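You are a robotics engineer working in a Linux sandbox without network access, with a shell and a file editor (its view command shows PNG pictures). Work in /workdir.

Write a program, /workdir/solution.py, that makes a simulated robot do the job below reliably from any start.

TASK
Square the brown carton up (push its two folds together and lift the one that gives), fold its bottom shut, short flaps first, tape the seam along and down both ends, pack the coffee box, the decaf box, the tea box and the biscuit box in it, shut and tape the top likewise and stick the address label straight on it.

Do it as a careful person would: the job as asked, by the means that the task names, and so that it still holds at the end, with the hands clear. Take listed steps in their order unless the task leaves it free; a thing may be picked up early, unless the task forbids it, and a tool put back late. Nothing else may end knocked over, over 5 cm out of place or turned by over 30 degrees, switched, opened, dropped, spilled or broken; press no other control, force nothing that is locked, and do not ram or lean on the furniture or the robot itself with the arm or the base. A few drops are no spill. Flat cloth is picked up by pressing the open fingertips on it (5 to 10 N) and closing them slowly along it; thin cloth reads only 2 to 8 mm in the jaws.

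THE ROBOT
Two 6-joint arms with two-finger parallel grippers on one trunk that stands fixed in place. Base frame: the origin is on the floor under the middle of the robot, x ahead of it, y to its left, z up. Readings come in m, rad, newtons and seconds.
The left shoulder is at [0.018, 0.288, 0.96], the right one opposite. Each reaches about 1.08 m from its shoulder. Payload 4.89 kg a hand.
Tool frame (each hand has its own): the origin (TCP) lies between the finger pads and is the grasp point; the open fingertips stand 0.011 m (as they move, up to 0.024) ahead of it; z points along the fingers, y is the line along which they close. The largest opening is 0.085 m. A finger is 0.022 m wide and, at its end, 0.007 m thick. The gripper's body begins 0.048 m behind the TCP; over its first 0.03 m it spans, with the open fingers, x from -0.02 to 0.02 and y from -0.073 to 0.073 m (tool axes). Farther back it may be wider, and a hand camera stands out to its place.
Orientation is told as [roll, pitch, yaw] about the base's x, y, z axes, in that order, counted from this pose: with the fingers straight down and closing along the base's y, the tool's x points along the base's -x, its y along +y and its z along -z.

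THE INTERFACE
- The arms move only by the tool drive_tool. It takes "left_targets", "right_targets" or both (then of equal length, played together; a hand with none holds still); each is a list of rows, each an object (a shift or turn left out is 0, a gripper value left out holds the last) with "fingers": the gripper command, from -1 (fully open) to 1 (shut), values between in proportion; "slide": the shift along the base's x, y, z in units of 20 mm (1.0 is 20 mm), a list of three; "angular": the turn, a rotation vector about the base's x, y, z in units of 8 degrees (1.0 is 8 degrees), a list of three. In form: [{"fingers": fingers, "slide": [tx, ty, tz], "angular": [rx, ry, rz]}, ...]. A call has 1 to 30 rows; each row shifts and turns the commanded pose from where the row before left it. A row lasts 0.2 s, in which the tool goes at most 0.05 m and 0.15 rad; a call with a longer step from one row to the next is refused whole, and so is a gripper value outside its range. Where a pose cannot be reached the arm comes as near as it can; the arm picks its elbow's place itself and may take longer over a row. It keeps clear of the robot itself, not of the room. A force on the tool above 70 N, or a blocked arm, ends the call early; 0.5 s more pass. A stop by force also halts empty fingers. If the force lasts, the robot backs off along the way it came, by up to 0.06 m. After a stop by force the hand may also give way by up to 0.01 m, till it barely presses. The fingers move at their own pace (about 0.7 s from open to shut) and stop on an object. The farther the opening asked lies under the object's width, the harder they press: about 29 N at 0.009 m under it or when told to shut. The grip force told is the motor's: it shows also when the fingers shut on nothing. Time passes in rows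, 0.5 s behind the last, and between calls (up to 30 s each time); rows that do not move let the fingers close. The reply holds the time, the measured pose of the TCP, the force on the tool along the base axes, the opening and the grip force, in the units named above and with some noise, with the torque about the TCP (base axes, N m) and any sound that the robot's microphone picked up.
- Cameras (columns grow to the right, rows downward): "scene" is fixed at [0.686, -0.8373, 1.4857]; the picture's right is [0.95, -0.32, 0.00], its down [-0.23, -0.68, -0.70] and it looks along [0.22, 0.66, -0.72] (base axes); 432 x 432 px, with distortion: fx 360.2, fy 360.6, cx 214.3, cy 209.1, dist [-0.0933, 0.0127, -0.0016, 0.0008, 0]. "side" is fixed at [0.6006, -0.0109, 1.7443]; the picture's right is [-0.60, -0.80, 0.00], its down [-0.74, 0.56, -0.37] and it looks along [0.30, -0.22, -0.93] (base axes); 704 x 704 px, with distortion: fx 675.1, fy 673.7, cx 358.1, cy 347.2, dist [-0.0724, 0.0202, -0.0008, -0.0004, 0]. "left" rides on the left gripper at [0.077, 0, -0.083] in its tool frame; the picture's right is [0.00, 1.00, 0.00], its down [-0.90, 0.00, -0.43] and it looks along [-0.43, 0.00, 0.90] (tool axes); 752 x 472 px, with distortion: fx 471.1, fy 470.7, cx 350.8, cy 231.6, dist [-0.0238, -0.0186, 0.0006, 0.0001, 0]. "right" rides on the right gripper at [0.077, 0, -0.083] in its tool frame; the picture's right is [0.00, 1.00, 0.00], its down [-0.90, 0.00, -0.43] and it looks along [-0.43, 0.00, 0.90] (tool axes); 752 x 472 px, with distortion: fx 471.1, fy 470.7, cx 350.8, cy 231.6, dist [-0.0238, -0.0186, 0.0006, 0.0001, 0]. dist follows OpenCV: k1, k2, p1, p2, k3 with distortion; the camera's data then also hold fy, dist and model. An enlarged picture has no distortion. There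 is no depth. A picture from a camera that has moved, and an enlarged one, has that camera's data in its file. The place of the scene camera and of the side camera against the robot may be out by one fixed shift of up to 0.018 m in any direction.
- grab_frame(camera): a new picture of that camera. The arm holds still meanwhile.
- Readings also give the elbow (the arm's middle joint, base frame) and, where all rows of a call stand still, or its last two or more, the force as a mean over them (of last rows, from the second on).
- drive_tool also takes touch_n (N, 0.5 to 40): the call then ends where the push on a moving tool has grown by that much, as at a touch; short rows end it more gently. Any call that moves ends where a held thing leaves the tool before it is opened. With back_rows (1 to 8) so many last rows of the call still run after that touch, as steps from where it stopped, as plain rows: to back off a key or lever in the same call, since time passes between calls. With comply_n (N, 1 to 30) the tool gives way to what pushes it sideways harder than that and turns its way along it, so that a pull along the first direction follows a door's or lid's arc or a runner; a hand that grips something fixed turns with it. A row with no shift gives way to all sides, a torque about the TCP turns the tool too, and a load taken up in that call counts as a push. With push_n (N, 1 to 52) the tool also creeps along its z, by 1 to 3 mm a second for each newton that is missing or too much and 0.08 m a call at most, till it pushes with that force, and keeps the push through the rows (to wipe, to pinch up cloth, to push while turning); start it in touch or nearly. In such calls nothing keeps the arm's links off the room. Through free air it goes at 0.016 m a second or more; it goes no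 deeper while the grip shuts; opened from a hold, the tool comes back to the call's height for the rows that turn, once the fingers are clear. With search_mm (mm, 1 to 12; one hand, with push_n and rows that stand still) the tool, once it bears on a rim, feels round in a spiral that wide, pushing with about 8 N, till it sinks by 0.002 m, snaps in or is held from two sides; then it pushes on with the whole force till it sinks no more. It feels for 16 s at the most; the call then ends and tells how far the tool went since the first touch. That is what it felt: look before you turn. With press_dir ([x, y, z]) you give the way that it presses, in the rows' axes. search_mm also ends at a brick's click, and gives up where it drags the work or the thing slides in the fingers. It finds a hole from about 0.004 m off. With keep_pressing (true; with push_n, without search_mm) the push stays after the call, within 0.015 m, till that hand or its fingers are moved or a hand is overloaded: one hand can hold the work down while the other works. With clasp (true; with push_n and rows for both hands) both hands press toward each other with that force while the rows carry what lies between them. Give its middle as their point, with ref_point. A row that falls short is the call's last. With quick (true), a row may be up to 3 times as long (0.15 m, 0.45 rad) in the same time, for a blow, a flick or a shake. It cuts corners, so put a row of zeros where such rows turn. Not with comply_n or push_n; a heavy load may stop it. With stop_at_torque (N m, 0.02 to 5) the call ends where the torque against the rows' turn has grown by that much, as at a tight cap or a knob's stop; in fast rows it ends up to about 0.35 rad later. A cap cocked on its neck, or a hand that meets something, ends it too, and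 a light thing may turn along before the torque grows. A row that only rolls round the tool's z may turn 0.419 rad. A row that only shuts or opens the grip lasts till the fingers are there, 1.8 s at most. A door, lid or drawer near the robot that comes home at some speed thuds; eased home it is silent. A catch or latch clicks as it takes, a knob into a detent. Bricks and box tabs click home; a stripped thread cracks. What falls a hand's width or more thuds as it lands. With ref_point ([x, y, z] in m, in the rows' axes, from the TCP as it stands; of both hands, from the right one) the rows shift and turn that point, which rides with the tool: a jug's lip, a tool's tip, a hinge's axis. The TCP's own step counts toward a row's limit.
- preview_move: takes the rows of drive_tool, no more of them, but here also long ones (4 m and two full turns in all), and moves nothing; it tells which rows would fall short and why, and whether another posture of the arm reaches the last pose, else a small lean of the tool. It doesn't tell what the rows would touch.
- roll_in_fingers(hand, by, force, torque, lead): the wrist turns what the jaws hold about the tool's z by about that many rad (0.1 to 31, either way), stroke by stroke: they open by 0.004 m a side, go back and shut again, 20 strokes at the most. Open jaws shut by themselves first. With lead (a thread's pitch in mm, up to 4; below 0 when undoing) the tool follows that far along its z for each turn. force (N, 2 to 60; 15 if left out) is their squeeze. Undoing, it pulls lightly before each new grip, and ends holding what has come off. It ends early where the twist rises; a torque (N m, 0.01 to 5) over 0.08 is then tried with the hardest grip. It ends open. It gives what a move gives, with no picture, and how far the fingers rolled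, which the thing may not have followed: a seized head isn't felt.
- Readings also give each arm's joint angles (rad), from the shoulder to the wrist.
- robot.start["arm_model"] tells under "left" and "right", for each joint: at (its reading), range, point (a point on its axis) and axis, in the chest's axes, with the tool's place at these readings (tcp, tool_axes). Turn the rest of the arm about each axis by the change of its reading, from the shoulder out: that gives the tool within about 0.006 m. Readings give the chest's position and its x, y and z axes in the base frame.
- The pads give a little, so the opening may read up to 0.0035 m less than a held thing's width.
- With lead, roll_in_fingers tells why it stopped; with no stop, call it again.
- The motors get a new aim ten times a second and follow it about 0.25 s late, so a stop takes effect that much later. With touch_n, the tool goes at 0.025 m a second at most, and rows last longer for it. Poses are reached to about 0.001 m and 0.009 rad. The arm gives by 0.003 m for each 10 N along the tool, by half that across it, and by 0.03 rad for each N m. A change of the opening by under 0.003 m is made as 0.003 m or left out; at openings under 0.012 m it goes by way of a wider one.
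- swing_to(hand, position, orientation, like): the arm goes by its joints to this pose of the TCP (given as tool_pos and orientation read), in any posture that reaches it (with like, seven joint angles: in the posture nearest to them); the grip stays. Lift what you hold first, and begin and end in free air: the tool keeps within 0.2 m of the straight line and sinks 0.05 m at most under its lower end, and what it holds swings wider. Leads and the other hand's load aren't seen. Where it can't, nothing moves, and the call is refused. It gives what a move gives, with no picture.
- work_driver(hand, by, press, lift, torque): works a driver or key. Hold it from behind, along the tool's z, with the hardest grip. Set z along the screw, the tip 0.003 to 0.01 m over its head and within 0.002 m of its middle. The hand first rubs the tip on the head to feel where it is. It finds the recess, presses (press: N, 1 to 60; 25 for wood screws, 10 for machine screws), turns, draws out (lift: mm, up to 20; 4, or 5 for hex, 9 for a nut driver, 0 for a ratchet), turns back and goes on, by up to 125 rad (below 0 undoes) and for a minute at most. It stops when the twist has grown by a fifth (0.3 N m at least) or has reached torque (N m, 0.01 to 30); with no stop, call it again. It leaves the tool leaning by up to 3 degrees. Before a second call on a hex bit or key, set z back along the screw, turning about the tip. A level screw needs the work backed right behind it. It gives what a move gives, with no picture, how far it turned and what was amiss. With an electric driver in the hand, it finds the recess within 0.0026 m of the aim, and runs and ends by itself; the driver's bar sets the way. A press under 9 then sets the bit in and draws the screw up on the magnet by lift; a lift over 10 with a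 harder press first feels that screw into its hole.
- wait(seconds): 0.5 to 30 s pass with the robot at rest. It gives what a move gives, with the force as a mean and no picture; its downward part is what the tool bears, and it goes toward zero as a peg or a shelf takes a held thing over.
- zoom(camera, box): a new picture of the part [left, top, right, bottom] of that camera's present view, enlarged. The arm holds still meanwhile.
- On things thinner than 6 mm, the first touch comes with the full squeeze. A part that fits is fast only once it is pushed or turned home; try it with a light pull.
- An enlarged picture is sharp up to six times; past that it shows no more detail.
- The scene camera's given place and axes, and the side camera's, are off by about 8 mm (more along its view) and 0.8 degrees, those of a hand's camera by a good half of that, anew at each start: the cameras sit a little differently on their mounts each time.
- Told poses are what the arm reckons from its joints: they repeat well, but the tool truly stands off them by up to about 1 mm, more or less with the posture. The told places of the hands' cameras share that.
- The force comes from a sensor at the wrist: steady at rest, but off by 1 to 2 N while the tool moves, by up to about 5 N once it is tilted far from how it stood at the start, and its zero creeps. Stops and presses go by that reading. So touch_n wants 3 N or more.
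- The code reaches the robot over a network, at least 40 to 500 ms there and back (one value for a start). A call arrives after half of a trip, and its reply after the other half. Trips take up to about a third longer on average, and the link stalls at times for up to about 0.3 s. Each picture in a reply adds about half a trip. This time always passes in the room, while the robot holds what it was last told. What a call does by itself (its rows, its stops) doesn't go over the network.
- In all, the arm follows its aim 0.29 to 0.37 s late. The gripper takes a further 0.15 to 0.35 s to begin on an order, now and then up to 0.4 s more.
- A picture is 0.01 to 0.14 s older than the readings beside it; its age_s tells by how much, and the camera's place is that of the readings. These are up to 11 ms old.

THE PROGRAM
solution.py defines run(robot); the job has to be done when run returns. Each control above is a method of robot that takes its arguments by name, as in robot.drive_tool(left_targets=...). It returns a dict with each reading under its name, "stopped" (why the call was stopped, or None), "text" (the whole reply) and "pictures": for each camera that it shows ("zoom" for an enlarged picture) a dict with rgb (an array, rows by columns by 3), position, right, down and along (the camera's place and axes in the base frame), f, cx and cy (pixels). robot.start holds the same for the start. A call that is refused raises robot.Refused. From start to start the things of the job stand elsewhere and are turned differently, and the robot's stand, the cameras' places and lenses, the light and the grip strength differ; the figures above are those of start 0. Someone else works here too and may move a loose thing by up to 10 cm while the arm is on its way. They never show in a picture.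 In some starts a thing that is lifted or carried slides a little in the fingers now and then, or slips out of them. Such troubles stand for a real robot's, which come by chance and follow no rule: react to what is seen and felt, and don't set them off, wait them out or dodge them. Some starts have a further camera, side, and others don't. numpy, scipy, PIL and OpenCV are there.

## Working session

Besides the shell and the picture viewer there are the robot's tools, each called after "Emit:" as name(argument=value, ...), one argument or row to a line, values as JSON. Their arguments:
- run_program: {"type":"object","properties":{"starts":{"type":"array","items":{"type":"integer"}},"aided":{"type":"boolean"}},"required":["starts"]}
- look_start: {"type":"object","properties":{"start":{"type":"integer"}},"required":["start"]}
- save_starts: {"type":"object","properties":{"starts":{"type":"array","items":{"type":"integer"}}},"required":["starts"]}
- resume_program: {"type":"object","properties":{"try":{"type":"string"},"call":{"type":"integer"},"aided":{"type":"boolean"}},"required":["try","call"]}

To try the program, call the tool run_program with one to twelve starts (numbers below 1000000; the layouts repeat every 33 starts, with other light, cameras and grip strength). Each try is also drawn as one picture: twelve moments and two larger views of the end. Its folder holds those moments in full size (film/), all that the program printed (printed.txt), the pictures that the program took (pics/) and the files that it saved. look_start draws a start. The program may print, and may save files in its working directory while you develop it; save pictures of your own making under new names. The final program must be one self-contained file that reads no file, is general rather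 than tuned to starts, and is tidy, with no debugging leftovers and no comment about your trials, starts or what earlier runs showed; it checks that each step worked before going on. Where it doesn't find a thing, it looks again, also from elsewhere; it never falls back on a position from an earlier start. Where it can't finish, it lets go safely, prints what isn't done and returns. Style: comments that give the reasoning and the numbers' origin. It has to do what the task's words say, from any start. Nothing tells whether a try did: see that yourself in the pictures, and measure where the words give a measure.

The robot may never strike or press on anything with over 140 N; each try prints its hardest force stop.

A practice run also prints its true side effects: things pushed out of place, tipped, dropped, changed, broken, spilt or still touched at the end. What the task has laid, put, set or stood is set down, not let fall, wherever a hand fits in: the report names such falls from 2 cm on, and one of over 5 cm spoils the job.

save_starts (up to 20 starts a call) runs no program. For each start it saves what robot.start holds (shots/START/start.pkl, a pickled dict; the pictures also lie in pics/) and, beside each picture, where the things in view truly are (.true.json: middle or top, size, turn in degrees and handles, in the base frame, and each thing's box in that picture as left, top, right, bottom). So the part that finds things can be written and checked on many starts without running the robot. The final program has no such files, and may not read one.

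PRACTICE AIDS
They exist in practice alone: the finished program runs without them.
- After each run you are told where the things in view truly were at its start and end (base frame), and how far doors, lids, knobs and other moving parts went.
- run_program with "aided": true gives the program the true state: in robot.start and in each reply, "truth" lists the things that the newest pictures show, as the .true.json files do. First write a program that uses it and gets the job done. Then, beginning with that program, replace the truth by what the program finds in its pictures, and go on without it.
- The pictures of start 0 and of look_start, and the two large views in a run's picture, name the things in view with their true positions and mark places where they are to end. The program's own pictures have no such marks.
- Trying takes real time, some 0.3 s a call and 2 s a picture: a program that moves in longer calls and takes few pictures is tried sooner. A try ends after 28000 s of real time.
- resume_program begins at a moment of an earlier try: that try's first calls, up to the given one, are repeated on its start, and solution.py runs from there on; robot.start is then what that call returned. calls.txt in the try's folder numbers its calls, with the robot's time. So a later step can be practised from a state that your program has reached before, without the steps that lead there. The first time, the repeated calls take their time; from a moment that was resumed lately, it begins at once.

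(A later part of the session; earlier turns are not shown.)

```bash
cd /workdir; sed -n 431,740p src/d_job.py
```

```text
    def bring_flat(self):
        """Slide the flat carton to the work spot, under a fingertip of each hand."""
        arms, goal = self.arms, self.spot.shifted(y=-HALF_WIDE)
        fixed = [*gun_blocks(self.gun), centred_block(self.label, 0.11, 0.11, LABEL_HEIGHT)]
        for _ in range(6):
            ways = [[self.carton.toward(goal, share, share ** late) for share in np.linspace(0, 1, 13)]
                    for late in (1, 2, 4, 0.5)]
            way = max(ways, key=lambda places: min(0.01, *(block.gap(flat_block(place).foot())
                                                           for place in places[1:] for block in fixed)))
            self.clear([self.work_zone()] + [centred_block(place, 0.27, 0.39, 0.1) for place in way[2::2]])
            self.see_carton(Shape("flat"))
            if self.carton.near(goal, 0.015, 4):
                return
            if not self.carton.near(way[0], 0.025, 8):
                continue
            way = [Place(place.origin + (self.carton.origin - way[0].origin) * (1 - share), place.yaw)
                   for place, share in zip(way, np.linspace(0, 1, 13))]
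            paths = {}
            for hand in HANDS:
                tips = [place.at(0, SIDE[hand] * 0.16, 0.009) for place in way]
                axes = leaning_to_reach(hand, tips + [tips[0] + Z * 0.05], end_axes(hand, 8), 0.0)
                paths[hand] = [tip_at(tip, axes, 0.0) for tip in tips]
                self.travel(hand, moved(paths[hand][0], Z * 0.05))
            for hand in HANDS:
                lower = arms.feel(hand, paths[hand][0], -Z)
                if lower is None:
                    raise Trouble("the flat carton is not felt")
                paths[hand] = [moved(pose, -Z * (lower + 14 * GIVE)) for pose in paths[hand]]
            arms.follow({hand: paths[hand][:1] for hand in HANDS}, step=0.003)
            arms.follow(paths, step=0.008)
            arms.follow({hand: [moved(paths[hand][-1], Z * 0.06)] for hand in HANDS}, step=0.02)
            self.carton = goal
        raise Trouble("the flat carton does not come to the work spot")

    def open_up(self):
        """Push the folds together and swing the right one, which is hinged to the upper layer, up.

        The left fingertips' edge bears on the lower layer and the right one's on the upper:
        pushed at other heights, the flat card only closes more tightly.
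        """
        arms, place, pair = self.arms, self.carton, 0.05
        is_flat = self.shape.kind == "flat"
        first, gap = (13, 0.008) if is_flat else (self.shape.shear, 0.005)
        fold = gap + HALF_LONG + HALF_WIDE * (1 if is_flat else cos(first))

        def fingers(hand, y, z, tilt):
            return place.pose(edge_at(vec(0, y, z), end_axes(hand, tilt), pair))

        def backstop(y, tilt):  # the fingers' outer corners stay on the bench as they tilt
            return fingers(LEFT, y, 2 * HALF_FINGER * sin(tilt) + sag[LEFT] - 0.0003, tilt)

        def swung(angle, radius):
            return fingers(RIGHT, fold + 0.003 - 2 * HALF_LONG - radius * cos(angle), CARD + radius * sin(angle),
                           np.interp(angle, [80, 110], [12, 0]))

        sag, tilts = {}, {LEFT: 8, RIGHT: 12} if is_flat else {LEFT: 8}
        beside = {hand: fingers(hand, SIDE[hand] * fold, 2 * HALF_FINGER * sin(tilt), tilt) for hand, tilt in tilts.items()}
        for hand in beside:
            self.travel(hand, self.above(hand, beside[hand], 0.07))
        for hand in beside:
            lower = arms.feel(hand, beside[hand], -Z, within=0.02)
            if lower is None or lower < -0.003:  # it stands on the card: the carton has been moved
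                return arms.follow({h: [moved(arms.aim[h], Z * 0.06)] for h in beside})
            sag[hand] = -lower
        arms.go(LEFT, backstop(fold, 8), step=0.003)
        if is_flat:
            right = fold - 2 * HALF_FLAT
            arms.feel(RIGHT, fingers(RIGHT, right, 0.0095 + sag[RIGHT], 12), place.axes[:, 1], 2 * gap + 0.002, 5)
            self.shape = Shape("tube", shear=first)
            # A lift of 12 mm takes the layers past their dead point; about 18 N then opens them.
            arms.go(RIGHT, fingers(RIGHT, right + 0.005, 0.0095 + sag[RIGHT], 12), step=0.003)
            arms.go(RIGHT, fingers(RIGHT, right + 0.006, 0.0215, 12), step=0.004)
            arms.follow({LEFT: [backstop(fold - 0.005, 8)], RIGHT: [fingers(RIGHT, right + 0.011, 0.0215, 12)]}, step=0.001)
            arms.follow({LEFT: [backstop(fold, 8)], RIGHT: [fingers(RIGHT, right + 0.006, 0.0265, 12)]}, step=0.001)
        else:
            self.travel(RIGHT, swung(first, 0.19))
            arms.go(RIGHT, swung(first, 0.1465), step=0.005)
        # A radius 3 mm short keeps the edge in the fold. At 7 mm short it presses with 15 N, and the
        # bench's friction then holds the 2.5 N of the creases when the left hand has to make way.
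        angles = span(first, 96, 4)
        arms.follow({LEFT: [backstop(fold + np.interp(a, [40, 96], [0.002, 0.006]), np.interp(a, [40, 75, 96], [8, 19, 30]))
                            for a in angles], RIGHT: [swung(a, np.interp(a, [65, 88], [0.1465, 0.143])) for a in angles]})
        arms.pressing[RIGHT] = arms.aim[RIGHT]
        away = moved(arms.aim[LEFT], place.axes @ vec(0, 0.01, 0.01))
        arms.follow({LEFT: [away, moved(away, place.axes @ vec(0, 0.02, 0.06)), moved(away, place.axes @ vec(0, 0.14, 0.2))]})
        # The creases spring back by half, so the walls are taken well past square.
        arms.follow({RIGHT: [swung(a, np.interp(a, [100, 115], [0.143, 0.145])) for a in span(96, 124, 4)]
                     + [swung(a, np.interp(a, [64, 100], [0.15, 0.145])) for a in span(120, 64, 6)]})
        arms.shift(RIGHT, place.axes @ vec(0, -0.03, 0.04))
        self.carton, self.shape = place.shifted(y=fold - HALF_LONG - HALF_WIDE * cos(62)), Shape("tube", shear=62)

    def square(self):
        """Open the carton and stand it on its top flaps."""
        shapes = {Shape("flat"), Shape("tube", shear=62), Shape("inverted", shear=80)}
        for _ in range(6):
            if self.shape.kind != "flat":
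                self.see_carton(self.shape, *shapes - {self.shape})
            if self.shape.kind == "inverted":
                return
            if self.shape.kind == "flat":
                self.bring_flat()
                self.open_up()
            elif self.shape.shear < 54:  # the fingers would slide off walls so slanted, and squash it
                self.clear([centred_block(self.carton, 0.28, 0.5, 0.1)])
                self.open_up()
            else:
                self.clasp(self.spot, 90)
                self.shape = Shape("inverted", shear=80)
        raise Trouble("the carton does not open")

    def clasp(self, goal, turn=0):
        """Clasp the carton by its end walls and move it to a goal, turning it away from the robot.

        The hands turn with it, so they begin tilted toward the robot, the more the farther off it stands.
        """
        arms, start, squared = self.arms, self.carton, self.shape._replace(shear=90)
        outline = np.vstack(squared.parts())[:, ::2] - (0, squared.middle)
        low, clear = self.shape.middle - squared.middle, 0.02  # a sheared carton squares up in the clasp

        def hands(share, gap, lift):
            place, angle = start.toward(goal, share), turn * share
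            height = (outline @ vec(sin(angle), -cos(angle))).max() + lift
            return {hand: place.pose(edge_at(vec(0, SIDE[hand] * (HALF_LONG + CARD + gap), height),
                                             end_axes(hand, 33, angle - first), 0.0)) for hand in HANDS}

        def drive(*poses, **how):
            arms.follow({hand: [pose[hand] for pose in poses] for hand in HANDS}, **how)

        for first in range(58 if turn else 30, 84, 4):
            if all(in_reach(hand, hands(share, gap, clear)[hand], 0.006) for hand in HANDS for share in (0, 1) for gap in (0, 0.05)):
                break
        for hand, pose in hands(0, 0.045, low + clear).items():
            self.travel(hand, pose)
        drive(hands(0, 0.02, low), step=0.02)
        drive(hands(0, -0.004, low), hands(0, -0.004, clear), step=0.005)  # about 12 N
        # It is turned clear of the bench: scraping on that, it would twist back between the fingertips.
        drive(*(hands(share, -0.004, clear) for share in np.linspace(0, 1, 24)))
        drive(hands(1, -0.004, 0), hands(1, 0.004, 0), hands(1, 0.02, 0), hands(1, 0.05, clear), step=0.006)
        self.carton = goal

    def tip_over(self, before, after):
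        """Give the carton a quarter turn away from the robot, from one shape to the next."""
        if self.see_carton(before, after):
            self.clasp(self.spot, 90)
            self.shape = after
            if not self.see_carton(after, before):
                raise Trouble("the carton has not turned")

    def settle(self):
        """See where the carton stands, and bring it back if it has strayed from the work spot."""
        for _ in range(3):
            self.see_carton()
            if self.carton.near(self.spot, 0.03, 9):
                return
            self.clasp(self.spot)
        raise Trouble("the carton does not stay at the work spot")

    # ------------------------------------------------------------ folding

    def fold_short_flaps(self, most):
        """Fold both short flaps at once, so that the pushes cancel, and leave the right hand on them."""
        arms, pair = self.arms, 0.04

        def on_flap(hand, angle, radius=0.058, tilt=None, gap=0.0):
            axes = end_axes(hand, np.interp(angle, [0, 90], [30, 18]) if tilt is None else tilt)
            along, out = vec(0, -SIDE[hand] * sin(angle), cos(angle)), vec(0, SIDE[hand] * cos(angle), sin(angle))
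            point = vec(0, SIDE[hand] * HALF_LONG, self.shape.middle + SHORT_HINGE) + along * radius
            return self.carton.pose(tip_at(point + out * (CARD + HALF_FINGER * abs(out @ axes[:, 0]) + gap), axes, pair))

        for hand in HANDS:
            self.travel(hand, on_flap(hand, 0, gap=0.03))
        angles = (*span(-10, most, 5), *span(most, 88, 8))
        arms.follow({hand: [on_flap(hand, a) for a in angles] for hand in HANDS})
        # The left hand keeps its flap down from near the crease, leaning out of the right one's way.
        arms.follow({LEFT: [on_flap(LEFT, 88, 0.03, 48)], RIGHT: [on_flap(RIGHT, 88)]}, step=0.008)
        arms.pressing[LEFT] = arms.aim[LEFT]
        arms.follow({RIGHT: [on_flap(RIGHT, a) for a in span(88, 40, 10)] + [on_flap(RIGHT, 40, 0.1, gap=0.03)]})

        def astride(y, height):  # beyond the seam, where the near flap does not reach
            point = vec(0.042, y, self.shape.middle + SHORT_HINGE + CARD + height)
            return self.carton.pose(tip_at(point, rot(Z, spin) @ DOWN, OPEN))

        # The camera goes behind, as nearly as the wrist's range allows.
        for spin in (180, 185, 175, 190, 170, 195, 165, 200, 160):
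            if all(in_reach(RIGHT, astride(y, 0)) and abs(posture(RIGHT, astride(y, 0)).q[5]) < 2.91 for y in (0, -0.025)):
                break
        self.travel(RIGHT, self.above(RIGHT, astride(-0.025, 0), 0.1))
        arms.follow({RIGHT: [astride(-0.025, 0.05), astride(-0.02, 0.03), astride(-0.008, 0.012), astride(0, -0.003)]},
                    step=0.008)
        arms.pressing[RIGHT] = arms.aim[RIGHT]
        arms.follow({LEFT: [on_flap(LEFT, 88, 0.03, 48, 0.015), on_flap(LEFT, 30, 0.05, 48, 0.04)]}, step=0.02)

    def fold_long_flap(self, hand, side, y, axes):
        """Press on a long flap's edge and lead it down. A plain push would only slide the carton.

        axes gives the hand's axes for each angle of the flap. Gives the way to let the flap up again.
        """
        arms = self.arms

        def on_edge(angle, radius, lift=0.0):
            along, out = vec(-side * sin(angle), 0, cos(angle)), vec(side * cos(angle), 0, sin(angle))
            point = vec(side * HALF_WIDE, y, self.shape.middle + LONG_HINGE + lift) + along * radius + out * CARD
            return self.carton.pose(tip_at(point, axes(angle), 0.0))

        self.travel(hand, self.above(hand, on_edge(0, FLAP), 0.03))
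        lower = arms.feel(hand, on_edge(0, FLAP), -Z)
        if lower is None:
            raise Trouble("a long flap is not where it should be")
        # 3 mm inside the edge gives about 10 N, enough to hold the carton by friction.
        arms.follow({hand: [on_edge(a, np.interp(a, [30, 60, 90], [0.072, 0.068, 0.06]),
                                    -lower * max(0, 1 - a / 90) + 0.004 * max(0, a / 30 - 2)) for a in span(0, 92, 3)]})
        arms.pressing[hand] = arms.aim[hand]
        return [on_edge(a, 0.062, 0.006) for a in span(90, 35, 12)] + [on_edge(25, 0.07, 0.04)]

    def fold(self, most):
        """Short flaps, near flap, far flap. Let go, the long ones spring halfway back."""
        arms = self.arms
        for _ in range(4):
            self.settle()
            near_done, far_done = self.shape.near > 0, self.shape.far > 0
            if near_done and far_done:
                return
            if not (near_done or far_done):
                self.fold_short_flaps(most)
            if not near_done:
                leave = self.fold_long_flap(LEFT, -1, 0.06, lambda angle: rot(X, -14) @ rot(Y, -20 - angle / 5) @ DOWN)
                if RIGHT in arms.pressing:  # even when it has sprung back, that flap keeps the short ones down
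                    arms.go(RIGHT, self.above(RIGHT, arms.aim[RIGHT], 0.11), step=0.02)
                arms.follow({LEFT: leave}, step=0.02)
            if not far_done:
                top = self.carton.at(HALF_WIDE, -0.03, self.shape.middle + HALF_TUBE + 0.01)
                axes = self.carton.axes.T @ leaning_to_reach(RIGHT, [top], self.carton.axes @ DOWN, 0.0)
                arms.follow({RIGHT: self.fold_long_flap(RIGHT, 1, -0.03, lambda angle: axes)}, step=0.02)
        raise Trouble("the flaps do not fold")

    def hold_seam(self):
        """Press both long flaps flat near the left end, with a finger on each."""
        arms = self.arms
        hold = self.carton.pose(tip_at(vec(0, 0.085, self.shape.middle + HALF_SHUT), end_axes(LEFT, 25), 0.064))
        self.travel(LEFT, moved(hold, Z * 0.08))
        zero = arms.force(LEFT)
        arms.go(LEFT, hold, step=0.01)
        arms.bear(LEFT, moved(hold, -Z * 0.007), -Z, 24, zero)
        if abs(arms.pose(LEFT).p[2] - hold.p[2]) > 0.006:
            raise Trouble("the flaps do not lie flat")
        self.shape = self.shape._replace(short=90, near=90, far=90)

    # ------------------------------------------------------------ taping

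    def gun_way(self, place, grasp):
        """Poses that roll the gripped gun up on the edge of its nose, lift it and swing it to the right.

        Lifted level, it would turn in a weak grip under its own weight, which lies 70 mm ahead of
        the fingers. Rolled by 55 degrees it bears mostly on one jaw. So it goes level only for want of room.
        """
        around, shares = self.obstacles(but="gun"), np.linspace(0, 1, 12)
        for yaw in (0, -15, -30, -45):
            turns = [rot(Z, yaw * share) @ rot(X, 55 * share) for share in shares]
            way = [Pose(GUN_NOSE + turn @ (grasp.p - GUN_NOSE), turn @ grasp.R, 0.0) for turn in turns]
            way += [Pose(way[-1].p + Z * 0.19 * share, rot(Z, yaw - (70 + yaw) * share) @ rot(X, 55 + 15 * share) @ grasp.R, 0.0)
                    for share in shares[1:]]
            way = [place.pose(pose) for pose in way]
            if all(in_reach(RIGHT, pose) and min(block.gap(arm_balls(RIGHT, pose)) for block in around) > 0.005 for pose in way[5:]):
                return way
        return [moved(place.pose(grasp), Z * 0.1 * share) for share in shares]

    def take_gun(self):
        """Grip the handle from above; only a gun that has been dropped may need the hand leant or turned."""
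        arms = self.arms
        grasps = [Pose(GUN_GRIP, rot(Z, spin) @ rot(Y, pitch) @ DOWN, 0.05) for spin in (0, 180) for pitch in (0, 15, -15, 30, -30)]
        for _ in range(6):
            before = self.gun
            picture = self.look(RIGHT, Place(before.at(0.05), 0).at(-0.1, 0, 0.33), before.at(0.08))
            self.gun = self.find_again("gun", [picture], before.origin)
            if not self.gun.near(before, 0.03, 15):
                continue
            grasp = next((grasp for grasp in grasps if all(in_reach(RIGHT, moved(place.pose(grasp), Z * up))
                                                           for place in (self.gun, self.gun_home) for up in (0, 0.1))), None)
            if grasp is None:
                raise Trouble("the tape gun is out of reach")
            pose = self.gun.pose(grasp)
            self.travel(RIGHT, moved(pose, Z * 0.06))
            blocked = arms.go(RIGHT, pose, step=0.005, touch=8)
            if not blocked and abs(arms.grip(RIGHT, 0.0) - HANDLE_WIDTH) < 0.003:
                arms.carry(RIGHT, placed(gun_balls() - (*grasp.p, 0), 0, grasp.R.T))
                self.carried, self.gun = Carried("gun", RIGHT, grasp._replace(w=0.0), self.gun), None
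                return arms.follow({RIGHT: self.gun_way(self.carried.source, self.carried.grasp)})
            arms.go(RIGHT, moved(pose, Z * 0.07), step=0.015)
        raise Trouble("the tape gun could not be picked up")

    def put_gun_back(self):
        way = self.gun_way(self.gun_home, self.carried.grasp)[::-1]
        self.travel(RIGHT, way[0], step=0.03)
        self.arms.follow({RIGHT: [moved(pose, Z * 0.01) for pose in way[1:]]})
        # A drooping nose lands first; the bench turns the gun level again in the fingers with under 6 N.
        self.set_down(way[-1], 0.05, force=9)
        self.gun = self.gun_home
        self.arms.shift(RIGHT, Z * 0.07, step=0.02)

    def see_gun(self):
        """How the gun sits in the fingers: while it hangs level, its weight can turn it in them."""
        grip = Place(self.arms.aim[RIGHT].p, self.carton.yaw)
        self.arms.pressing[RIGHT] = self.arms.aim[RIGHT]
        for across in (0, -0.04):
            picture = self.look(LEFT, grip.at(across, 0.28, 0.1), grip.origin, grip.yaw - 90)
            grasp = self.eyes.gun_grasp(picture, self.arms.pose(RIGHT))
            if grasp and np.linalg.norm(rotvec(grasp.R @ DOWN)) < math.radians(20):
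                return grasp
        raise Trouble("the tape gun does not sit well in the fingers")
```

```bash
cd /workdir; sed -n 741,1002p src/d_job.py
```

```text
    def lay_tape(self):
        """One strip up the right end, along the seam and down the left end.

        The tape sticks from about 4 N on, while 0.9 N m about the grip prises the jaws open. So the
        gun points at each face as squarely as the wrist allows, though always with its roller
        trailing: a leading roller catches on the carton's edge.
        """
        arms, top, end = self.arms, self.shape.middle + HALF_SHUT, HALF_LONG + CARD
        felt = np.zeros(3)  # how far the faces lie from where they seemed, in the carton's axes
        soft = 0.0009       # what the wrist gives, at the roller, for each newton across the gun

        def roller(y, z, facing, trail, force=0.0, off=0.0):
            """The pose that presses the roller on a point whose surface faces that far from up."""
            normal = vec(0, sin(facing), cos(facing))
            nose, side = vec(0, -sin(trail), -cos(trail)), vec(0, -cos(trail), sin(trail))
            gun = np.c_[nose, side, np.cross(nose, side)]
            lever = gun @ (GUN_ROLLER - grasp.p)
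            across = normal - unit(lever) * (normal @ unit(lever))
            centre = vec(0, y, top + z) + felt + normal * (ROLLER_RADIUS + off)
            return self.carton.pose(Pose(centre - lever - force * (GIVE * normal + soft * across), gun @ grasp.R, 0.0))

        def drive(*poses, step=0.008, settle=False):
            """Gives the force at the end."""
            arms.follow({RIGHT: list(poses)}, step=step, turn=5, settle=settle)
            return arms.force(RIGHT)

        def press(y, z, facing, trail, force, give):
            inward = -vec(0, sin(facing), cos(facing))
            felt[:] += inward * arms.bear(RIGHT, roller(y, z, facing, trail, force), self.carton.axes @ inward, force, zero, give)

        grasp = Pose(GUN_GRIP, DOWN)
        self.travel(RIGHT, roller(-end, -0.05, -90, 13, off=0.05), step=0.03, turn=5)
        grasp = self.see_gun()
        self.hold_seam()
        arms.heard.clear()
        zero = drive(roller(-end, -0.05, -90, 13, off=0.015), step=0.015, settle=True)
        press(-end, -0.05, -90, 13, 5.8, GIVE + soft)
        # The corner is a step: the short flap's crease lies 7.5 mm under the long flaps' top.
        drive(roller(-end, -0.014, -90, 13, 5.8), roller(-end, -0.0075, -85, 14, 4), roller(-end, -0.0075, -70, 16, 3),
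              *(roller(-HALF_LONG, 0, *turn) for turn in ((-60, 18, 2), (-40, 22, 2), (-20, 26, 3), (0, 28, 5))), step=0.02)
        press(-0.104, 0, 0, 28, 8, 0.0005)
        drive(roller(-0.06, 0, 0, 28, 8))
        if "rip" not in arms.heard:
            raise Trouble("no tape comes off the roll")

        # The tape now holds the flaps. The left hand leaves the seam for the far left corner.
        holds = [self.carton.pose(tip_at(vec(0.066, 0.07, top + 0.007), lean(toward, 60, -158), 0.0))
                 for toward in (45, 50, 55)]
        hold = next((pose for pose in holds if in_reach(LEFT, moved(pose, Z * 0.04), 0.006)), holds[-1])
        arms.pressing[RIGHT] = arms.aim[RIGHT]
        arms.shift(LEFT, Z * 0.04, step=0.012)
        self.travel(LEFT, moved(hold, Z * 0.04))
        arms.bear(LEFT, moved(hold, -Z * 0.009), -Z, 22, arms.force(LEFT))

        for y in (-0.06, 0.02, 0.1):
            drive(roller(y, 0, 0, 28, 8))
            press(y, 0, 0, 28, 8, 0.0005)
        # The roller goes wide round this corner, so that it is sure to be off the top.
        steep = next((trail for trail in (70, 68) if in_reach(RIGHT, roller(end, -0.055, 90, trail, 6), 0)), 66)
        zero = drive(roller(HALF_LONG, 0, 0, 34, 6), roller(HALF_LONG, 0, 25, 46, 3), roller(HALF_LONG, 0, 55, 58, off=0.003),
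                     roller(end, -0.004, 80, 66, off=0.006), roller(end, -0.014, 90, steep, off=0.006), settle=True)
        press(end, -0.014, 90, steep, 6, 0.0007)
        drive(roller(end, -0.055, 90, steep, 6), step=0.005)
        # As the gun is drawn away, the tape parts at the last point pressed.
        drive(roller(end, -0.055, 90, 66, off=0.015), roller(end, -0.05, 90, 30, off=0.045),
              roller(end, 0.06, 90, 22, off=0.06), roller(0, 0.06, 0, 20), step=0.015)
        arms.shift(LEFT, Z * 0.04, step=0.015)

    def taped(self):
        top = self.shape.middle + HALF_SHUT
        pictures = [self.look(hand, self.carton.at(-0.05, SIDE[hand] * 0.3, top + 0.16), self.carton.at(0, SIDE[hand] * 0.08, top + 0.02),
                              self.carton.yaw - SIDE[hand] * 78) for hand in HANDS]
        found = self.eyes.carton(pictures, self.bench.place.origin, self.carton, [Shape(self.shape.kind, 90, 90, 90, 90)])
        return bool(found) and self.eyes.taped(pictures, found[0], top)

    def seal(self, most):
        """Fold the upper flaps and tape them. A strip that has a gap is covered with a whole one."""
        kind = self.shape.kind
        while not (self.strips[kind] and self.taped()):
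            self.fold(most)
            if self.strips[kind] == 3:
                if self.shape.near < 90:
                    raise Trouble("the tape does not hold the flaps")
                return print("The tape holds the flaps, but is not seen to run from end to end.")
            self.take_gun()
            self.lay_tape()
            self.strips[kind] += 1
            self.put_gun_back()

    # ------------------------------------------------------------ the label

    def label_grasp(self):
        """A hand and its pose that pinch the label's overhang from the front, or None."""
        for pitch, hand in itertools.product((25, 32, 39), HANDS):
            axes = pinch_axes(hand, pitch)
            pose = self.label.pose(tip_at(vec(PINCHED - LABEL_LONG / 2, 0, LABEL_HEIGHT), axes, 0.0))._replace(w=0.03)
            before = moved(pose, -self.label.axes[:, 0] * 0.04)
            if in_reach(hand, pose) and in_reach(hand, moved(pose, Z * 0.1)) and all(
                    block.gap(arm_balls(hand, each)) > 0.01 for each in (pose, before) for block in self.obstacles(but="feeder")):
                return hand, pose
        return None

    def slide_aside(self):
        """Move the shut carton along the bench's edge until it no longer stands before the label."""
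        start = self.carton
        for shift in sorted(np.arange(-0.24, 0.3, 0.02), key=abs):
            self.carton = goal = Place(start.origin + Y * shift, start.yaw)
            fingers = centred_block(goal, 0.16, 0.4, 0.1).foot()
            if (self.label_grasp() and min(block.gap(fingers) for block in gun_blocks(self.gun)) > 0
                    and all(in_reach(hand, goal.pose(edge_at(vec(0, SIDE[hand] * y, 0.08), end_axes(hand, 33, -38), 0.0)))
                            for hand in HANDS for y in (HALF_LONG, HALF_LONG + 0.055))):
                self.carton = start
                return self.clasp(goal)
        raise Trouble("the label cannot be reached")

    def take_label(self):
        arms = self.arms
        for _ in range(5):
            before = self.label
            hand = LEFT if before.origin[1] > -0.05 else RIGHT
            self.label = self.find_again("label", [self.look(hand, before.at(-0.17, 0, 0.3), before.at(z=LABEL_HEIGHT))], before.origin)
            if self.label_grasp() is None:
                self.slide_aside()
                self.see_carton()
                continue
            hand, pose = self.label_grasp()
            ahead = self.label.axes[:, 0]
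            self.travel(hand, moved(pose, Z * 0.03 - ahead * 0.04), room=0.1)
            # The label bends about the feeder's edge, 13 mm beyond the fingertips: they are to point at it.
            pinch = moved(pose, -Z * 0.013 * pose.R[2, 2] / (pose.R[:, 2] @ ahead))
            arms.follow({hand: [moved(pose, -ahead * 0.04), pose, pinch]}, step=0.008)
            arms.grip(hand, 0.0)
            arms.follow({hand: [moved(pinch._replace(w=0.0), Z * up - ahead * back) for up, back in ((0.03, 0.005), (0.125, 0.02))]},
                        step=0.008)
            return hand
        raise Trouble("the label could not be picked up")

    def see_label(self, hand, guess, parts):
        """The label on or over the carton, seen along its middle line, where its bend does not mislead."""
        top = 2 * HALF_SHUT
        return self.eyes.label(self.look(hand, guess.at(0, SIDE[hand] * 0.13, top + 0.26), guess.at(0, -SIDE[hand] * 0.03, top),
                                         guess.yaw - SIDE[hand] * 90), guess, parts)

    def stick_label(self):
        """Lower the label on the near flap, drooping end first, and press it on from the middle outward."""
        arms, top, half = self.arms, 2 * HALF_SHUT, LABEL_WIDE / 2
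        self.see_carton()
        hand = self.take_label()
        other, side = OTHER[hand], SIDE[hand]
        seat = self.carton.shifted(-HALF_WIDE / 2)

        def holding(place, y, z, pitch, opening=0.0):
            return place.pose(tip_at(vec(0, side * y, top + z), rot(Z, -side * 90) @ pinch_axes(hand, pitch), opening))

        def over(y, z, opening=0.03):
            return seat.pose(tip_at(vec(0, side * y, top + z), rot(X, side * 6) @ rot(Y, -6) @ rot(Z, side * 90) @ DOWN, opening))

        def dab(ys, opening):  # rubbing would drag the carton along
            arms.follow({other: [over(y, z, opening) for y in ys for z in (0.008, deep, deep, 0.008)]}, step=0.008)

        self.travel(hand, holding(seat, 0.045, 0.13, 5), room=0.15, step=0.02)
        arms.go(hand, holding(seat, 0.045, 0.06, 5), step=0.006)
        arms.pressing[hand] = arms.aim[hand]
        # Only its end touches so far, and slides freely: a label that has turned in the fingers can be set straight.
        seen = self.see_label(other, seat, [np.array([(x, side * y, top + z) for x in (-half, half) for y, z in ((-0.079, 0), (0.05, 0.062))])])
        if seen is None:
            raise Trouble("the label is not in the fingers")
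        straight = Place(seat.points(seen.local(seat.origin) * X), 2 * seat.yaw - seen.yaw)
        arms.follow({hand: [holding(straight, *way) for way in ((0.045, 0.06, 5), (0.055, 0.03, 20), (0.059, 0.014, 32))]},
                    step=0.005, turn=4)
        arms.pressing[hand] = arms.aim[hand]
        self.travel(other, over(0, 0.04))
        deep = -0.002 - arms.bear(other, over(0, -0.002), -Z, 10, arms.force(other))
        dab((0, -0.023, -0.046, -0.069), 0.03)
        arms.follow({other: [over(0.012, 0.008), over(0.012, deep)]}, step=0.008)
        arms.pressing[other] = arms.aim[other]
        # Pinned down, the label peels off the lower finger as that is drawn back.
        arms.go(hand, holding(straight, 0.059, 0.014, 32, 0.013))
        arms.go(hand, holding(straight, 0.1, 0.014, 32, 0.013), step=0.004)
        arms.go(hand, holding(straight, 0.19, 0.07, 32, 0.013), step=0.015)
        dab((0.012, 0.03, 0.05, 0.069), 0.03)
        dab(span(0.069, -0.069, 0.024), 0.046)
        arms.shift(other, Z * 0.05)
        seen = self.see_label(other, seat, [corners((-half, half), (-LABEL_LONG / 2, LABEL_LONG / 2), [top])])
        if seen is None or not seen.near(seat, 0.02, 5):
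            print("The label does not seem to lie straight on the carton.")

    # ------------------------------------------------------------ the whole

    def prepare(self):
        self.survey()
        self.spot = self.choose_spot()

    def steps(self):
        lying = Shape("lying")
        return [("find the things", self.prepare), ("square the carton", self.square),
                ("shut and tape the bottom", lambda: self.seal(132)),
                ("lay it on its side", lambda: self.tip_over(Shape("inverted", 90, 90, 90, 90), lying)),
                ("stand it upright", lambda: self.tip_over(lying, Shape("upright"))), ("pack the boxes", self.pack),
                ("shut and tape the top", lambda: self.seal(97)), ("stick the label on", self.stick_label)]

    def let_go(self):
        """Take the hands off the work, and put down what they still carry."""
        arms = self.arms
        arms.pressing.clear()
        for hand in HANDS:
            pose = arms.aim[hand]
            if pose.p[2] < self.eyes.height + 0.38:
                back = pose if arms.load[hand] is not None else moved(pose, -pose.R[:, 2] * 0.025)
                arms.follow({hand: [back, self.above(hand, back, 0.15)]}, step=0.015)
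        if self.carried and arms.load[self.carried.hand] is not None:
            if self.carried.name == "gun":
                self.put_gun_back()
            else:
                self.park_box([self.work_zone()])
        for hand in HANDS:
            self.rest(hand)

    def recover(self):
        """After a trouble: let go, find what has slipped from the fingers and fetch the gun home."""
        self.let_go()
        if self.carried:
            name, point = self.carried.name, self.arms.lost_at
            if name == "gun":
                below = Place((*point[:2], self.eyes.height), 0)
                self.gun = self.find_again(name, [self.look(RIGHT, below.at(-0.08, 0, 0.45), below.at(0.08))], below.origin)
            else:
                self.boxes[name] = self.search_box(name, point)
            self.carried = None
        if self.gun and not self.gun.near(self.gun_home or self.gun, 0.04, 20):
            self.take_gun()
            self.put_gun_back()

    def attempt(self, name, step):
        try:
            step()
            return True
        except (Trouble, self.arms.robot.Refused) as trouble:
            print(f"Could not {name}: {trouble}.")
            return False

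    def carry_out(self, name, step):
        """Try a step until it works. No try begins with something in a hand, or lying no one knows where."""
        for _ in range(7):
            if self.attempt(name, step):
                return True
            if not any(self.attempt("recover", self.recover) for _ in range(3)) and self.carried:
                break
        return False

    def work(self):
        steps = self.steps()
        for index, (name, step) in enumerate(steps):
            if not self.carry_out(name, step):
                return print("Not done: " + "; ".join(name for name, _ in steps[index:]) + ".")
        self.attempt("let go", self.let_go)
        print("All steps are done.")


def run(robot):
    Job(robot).work()
```

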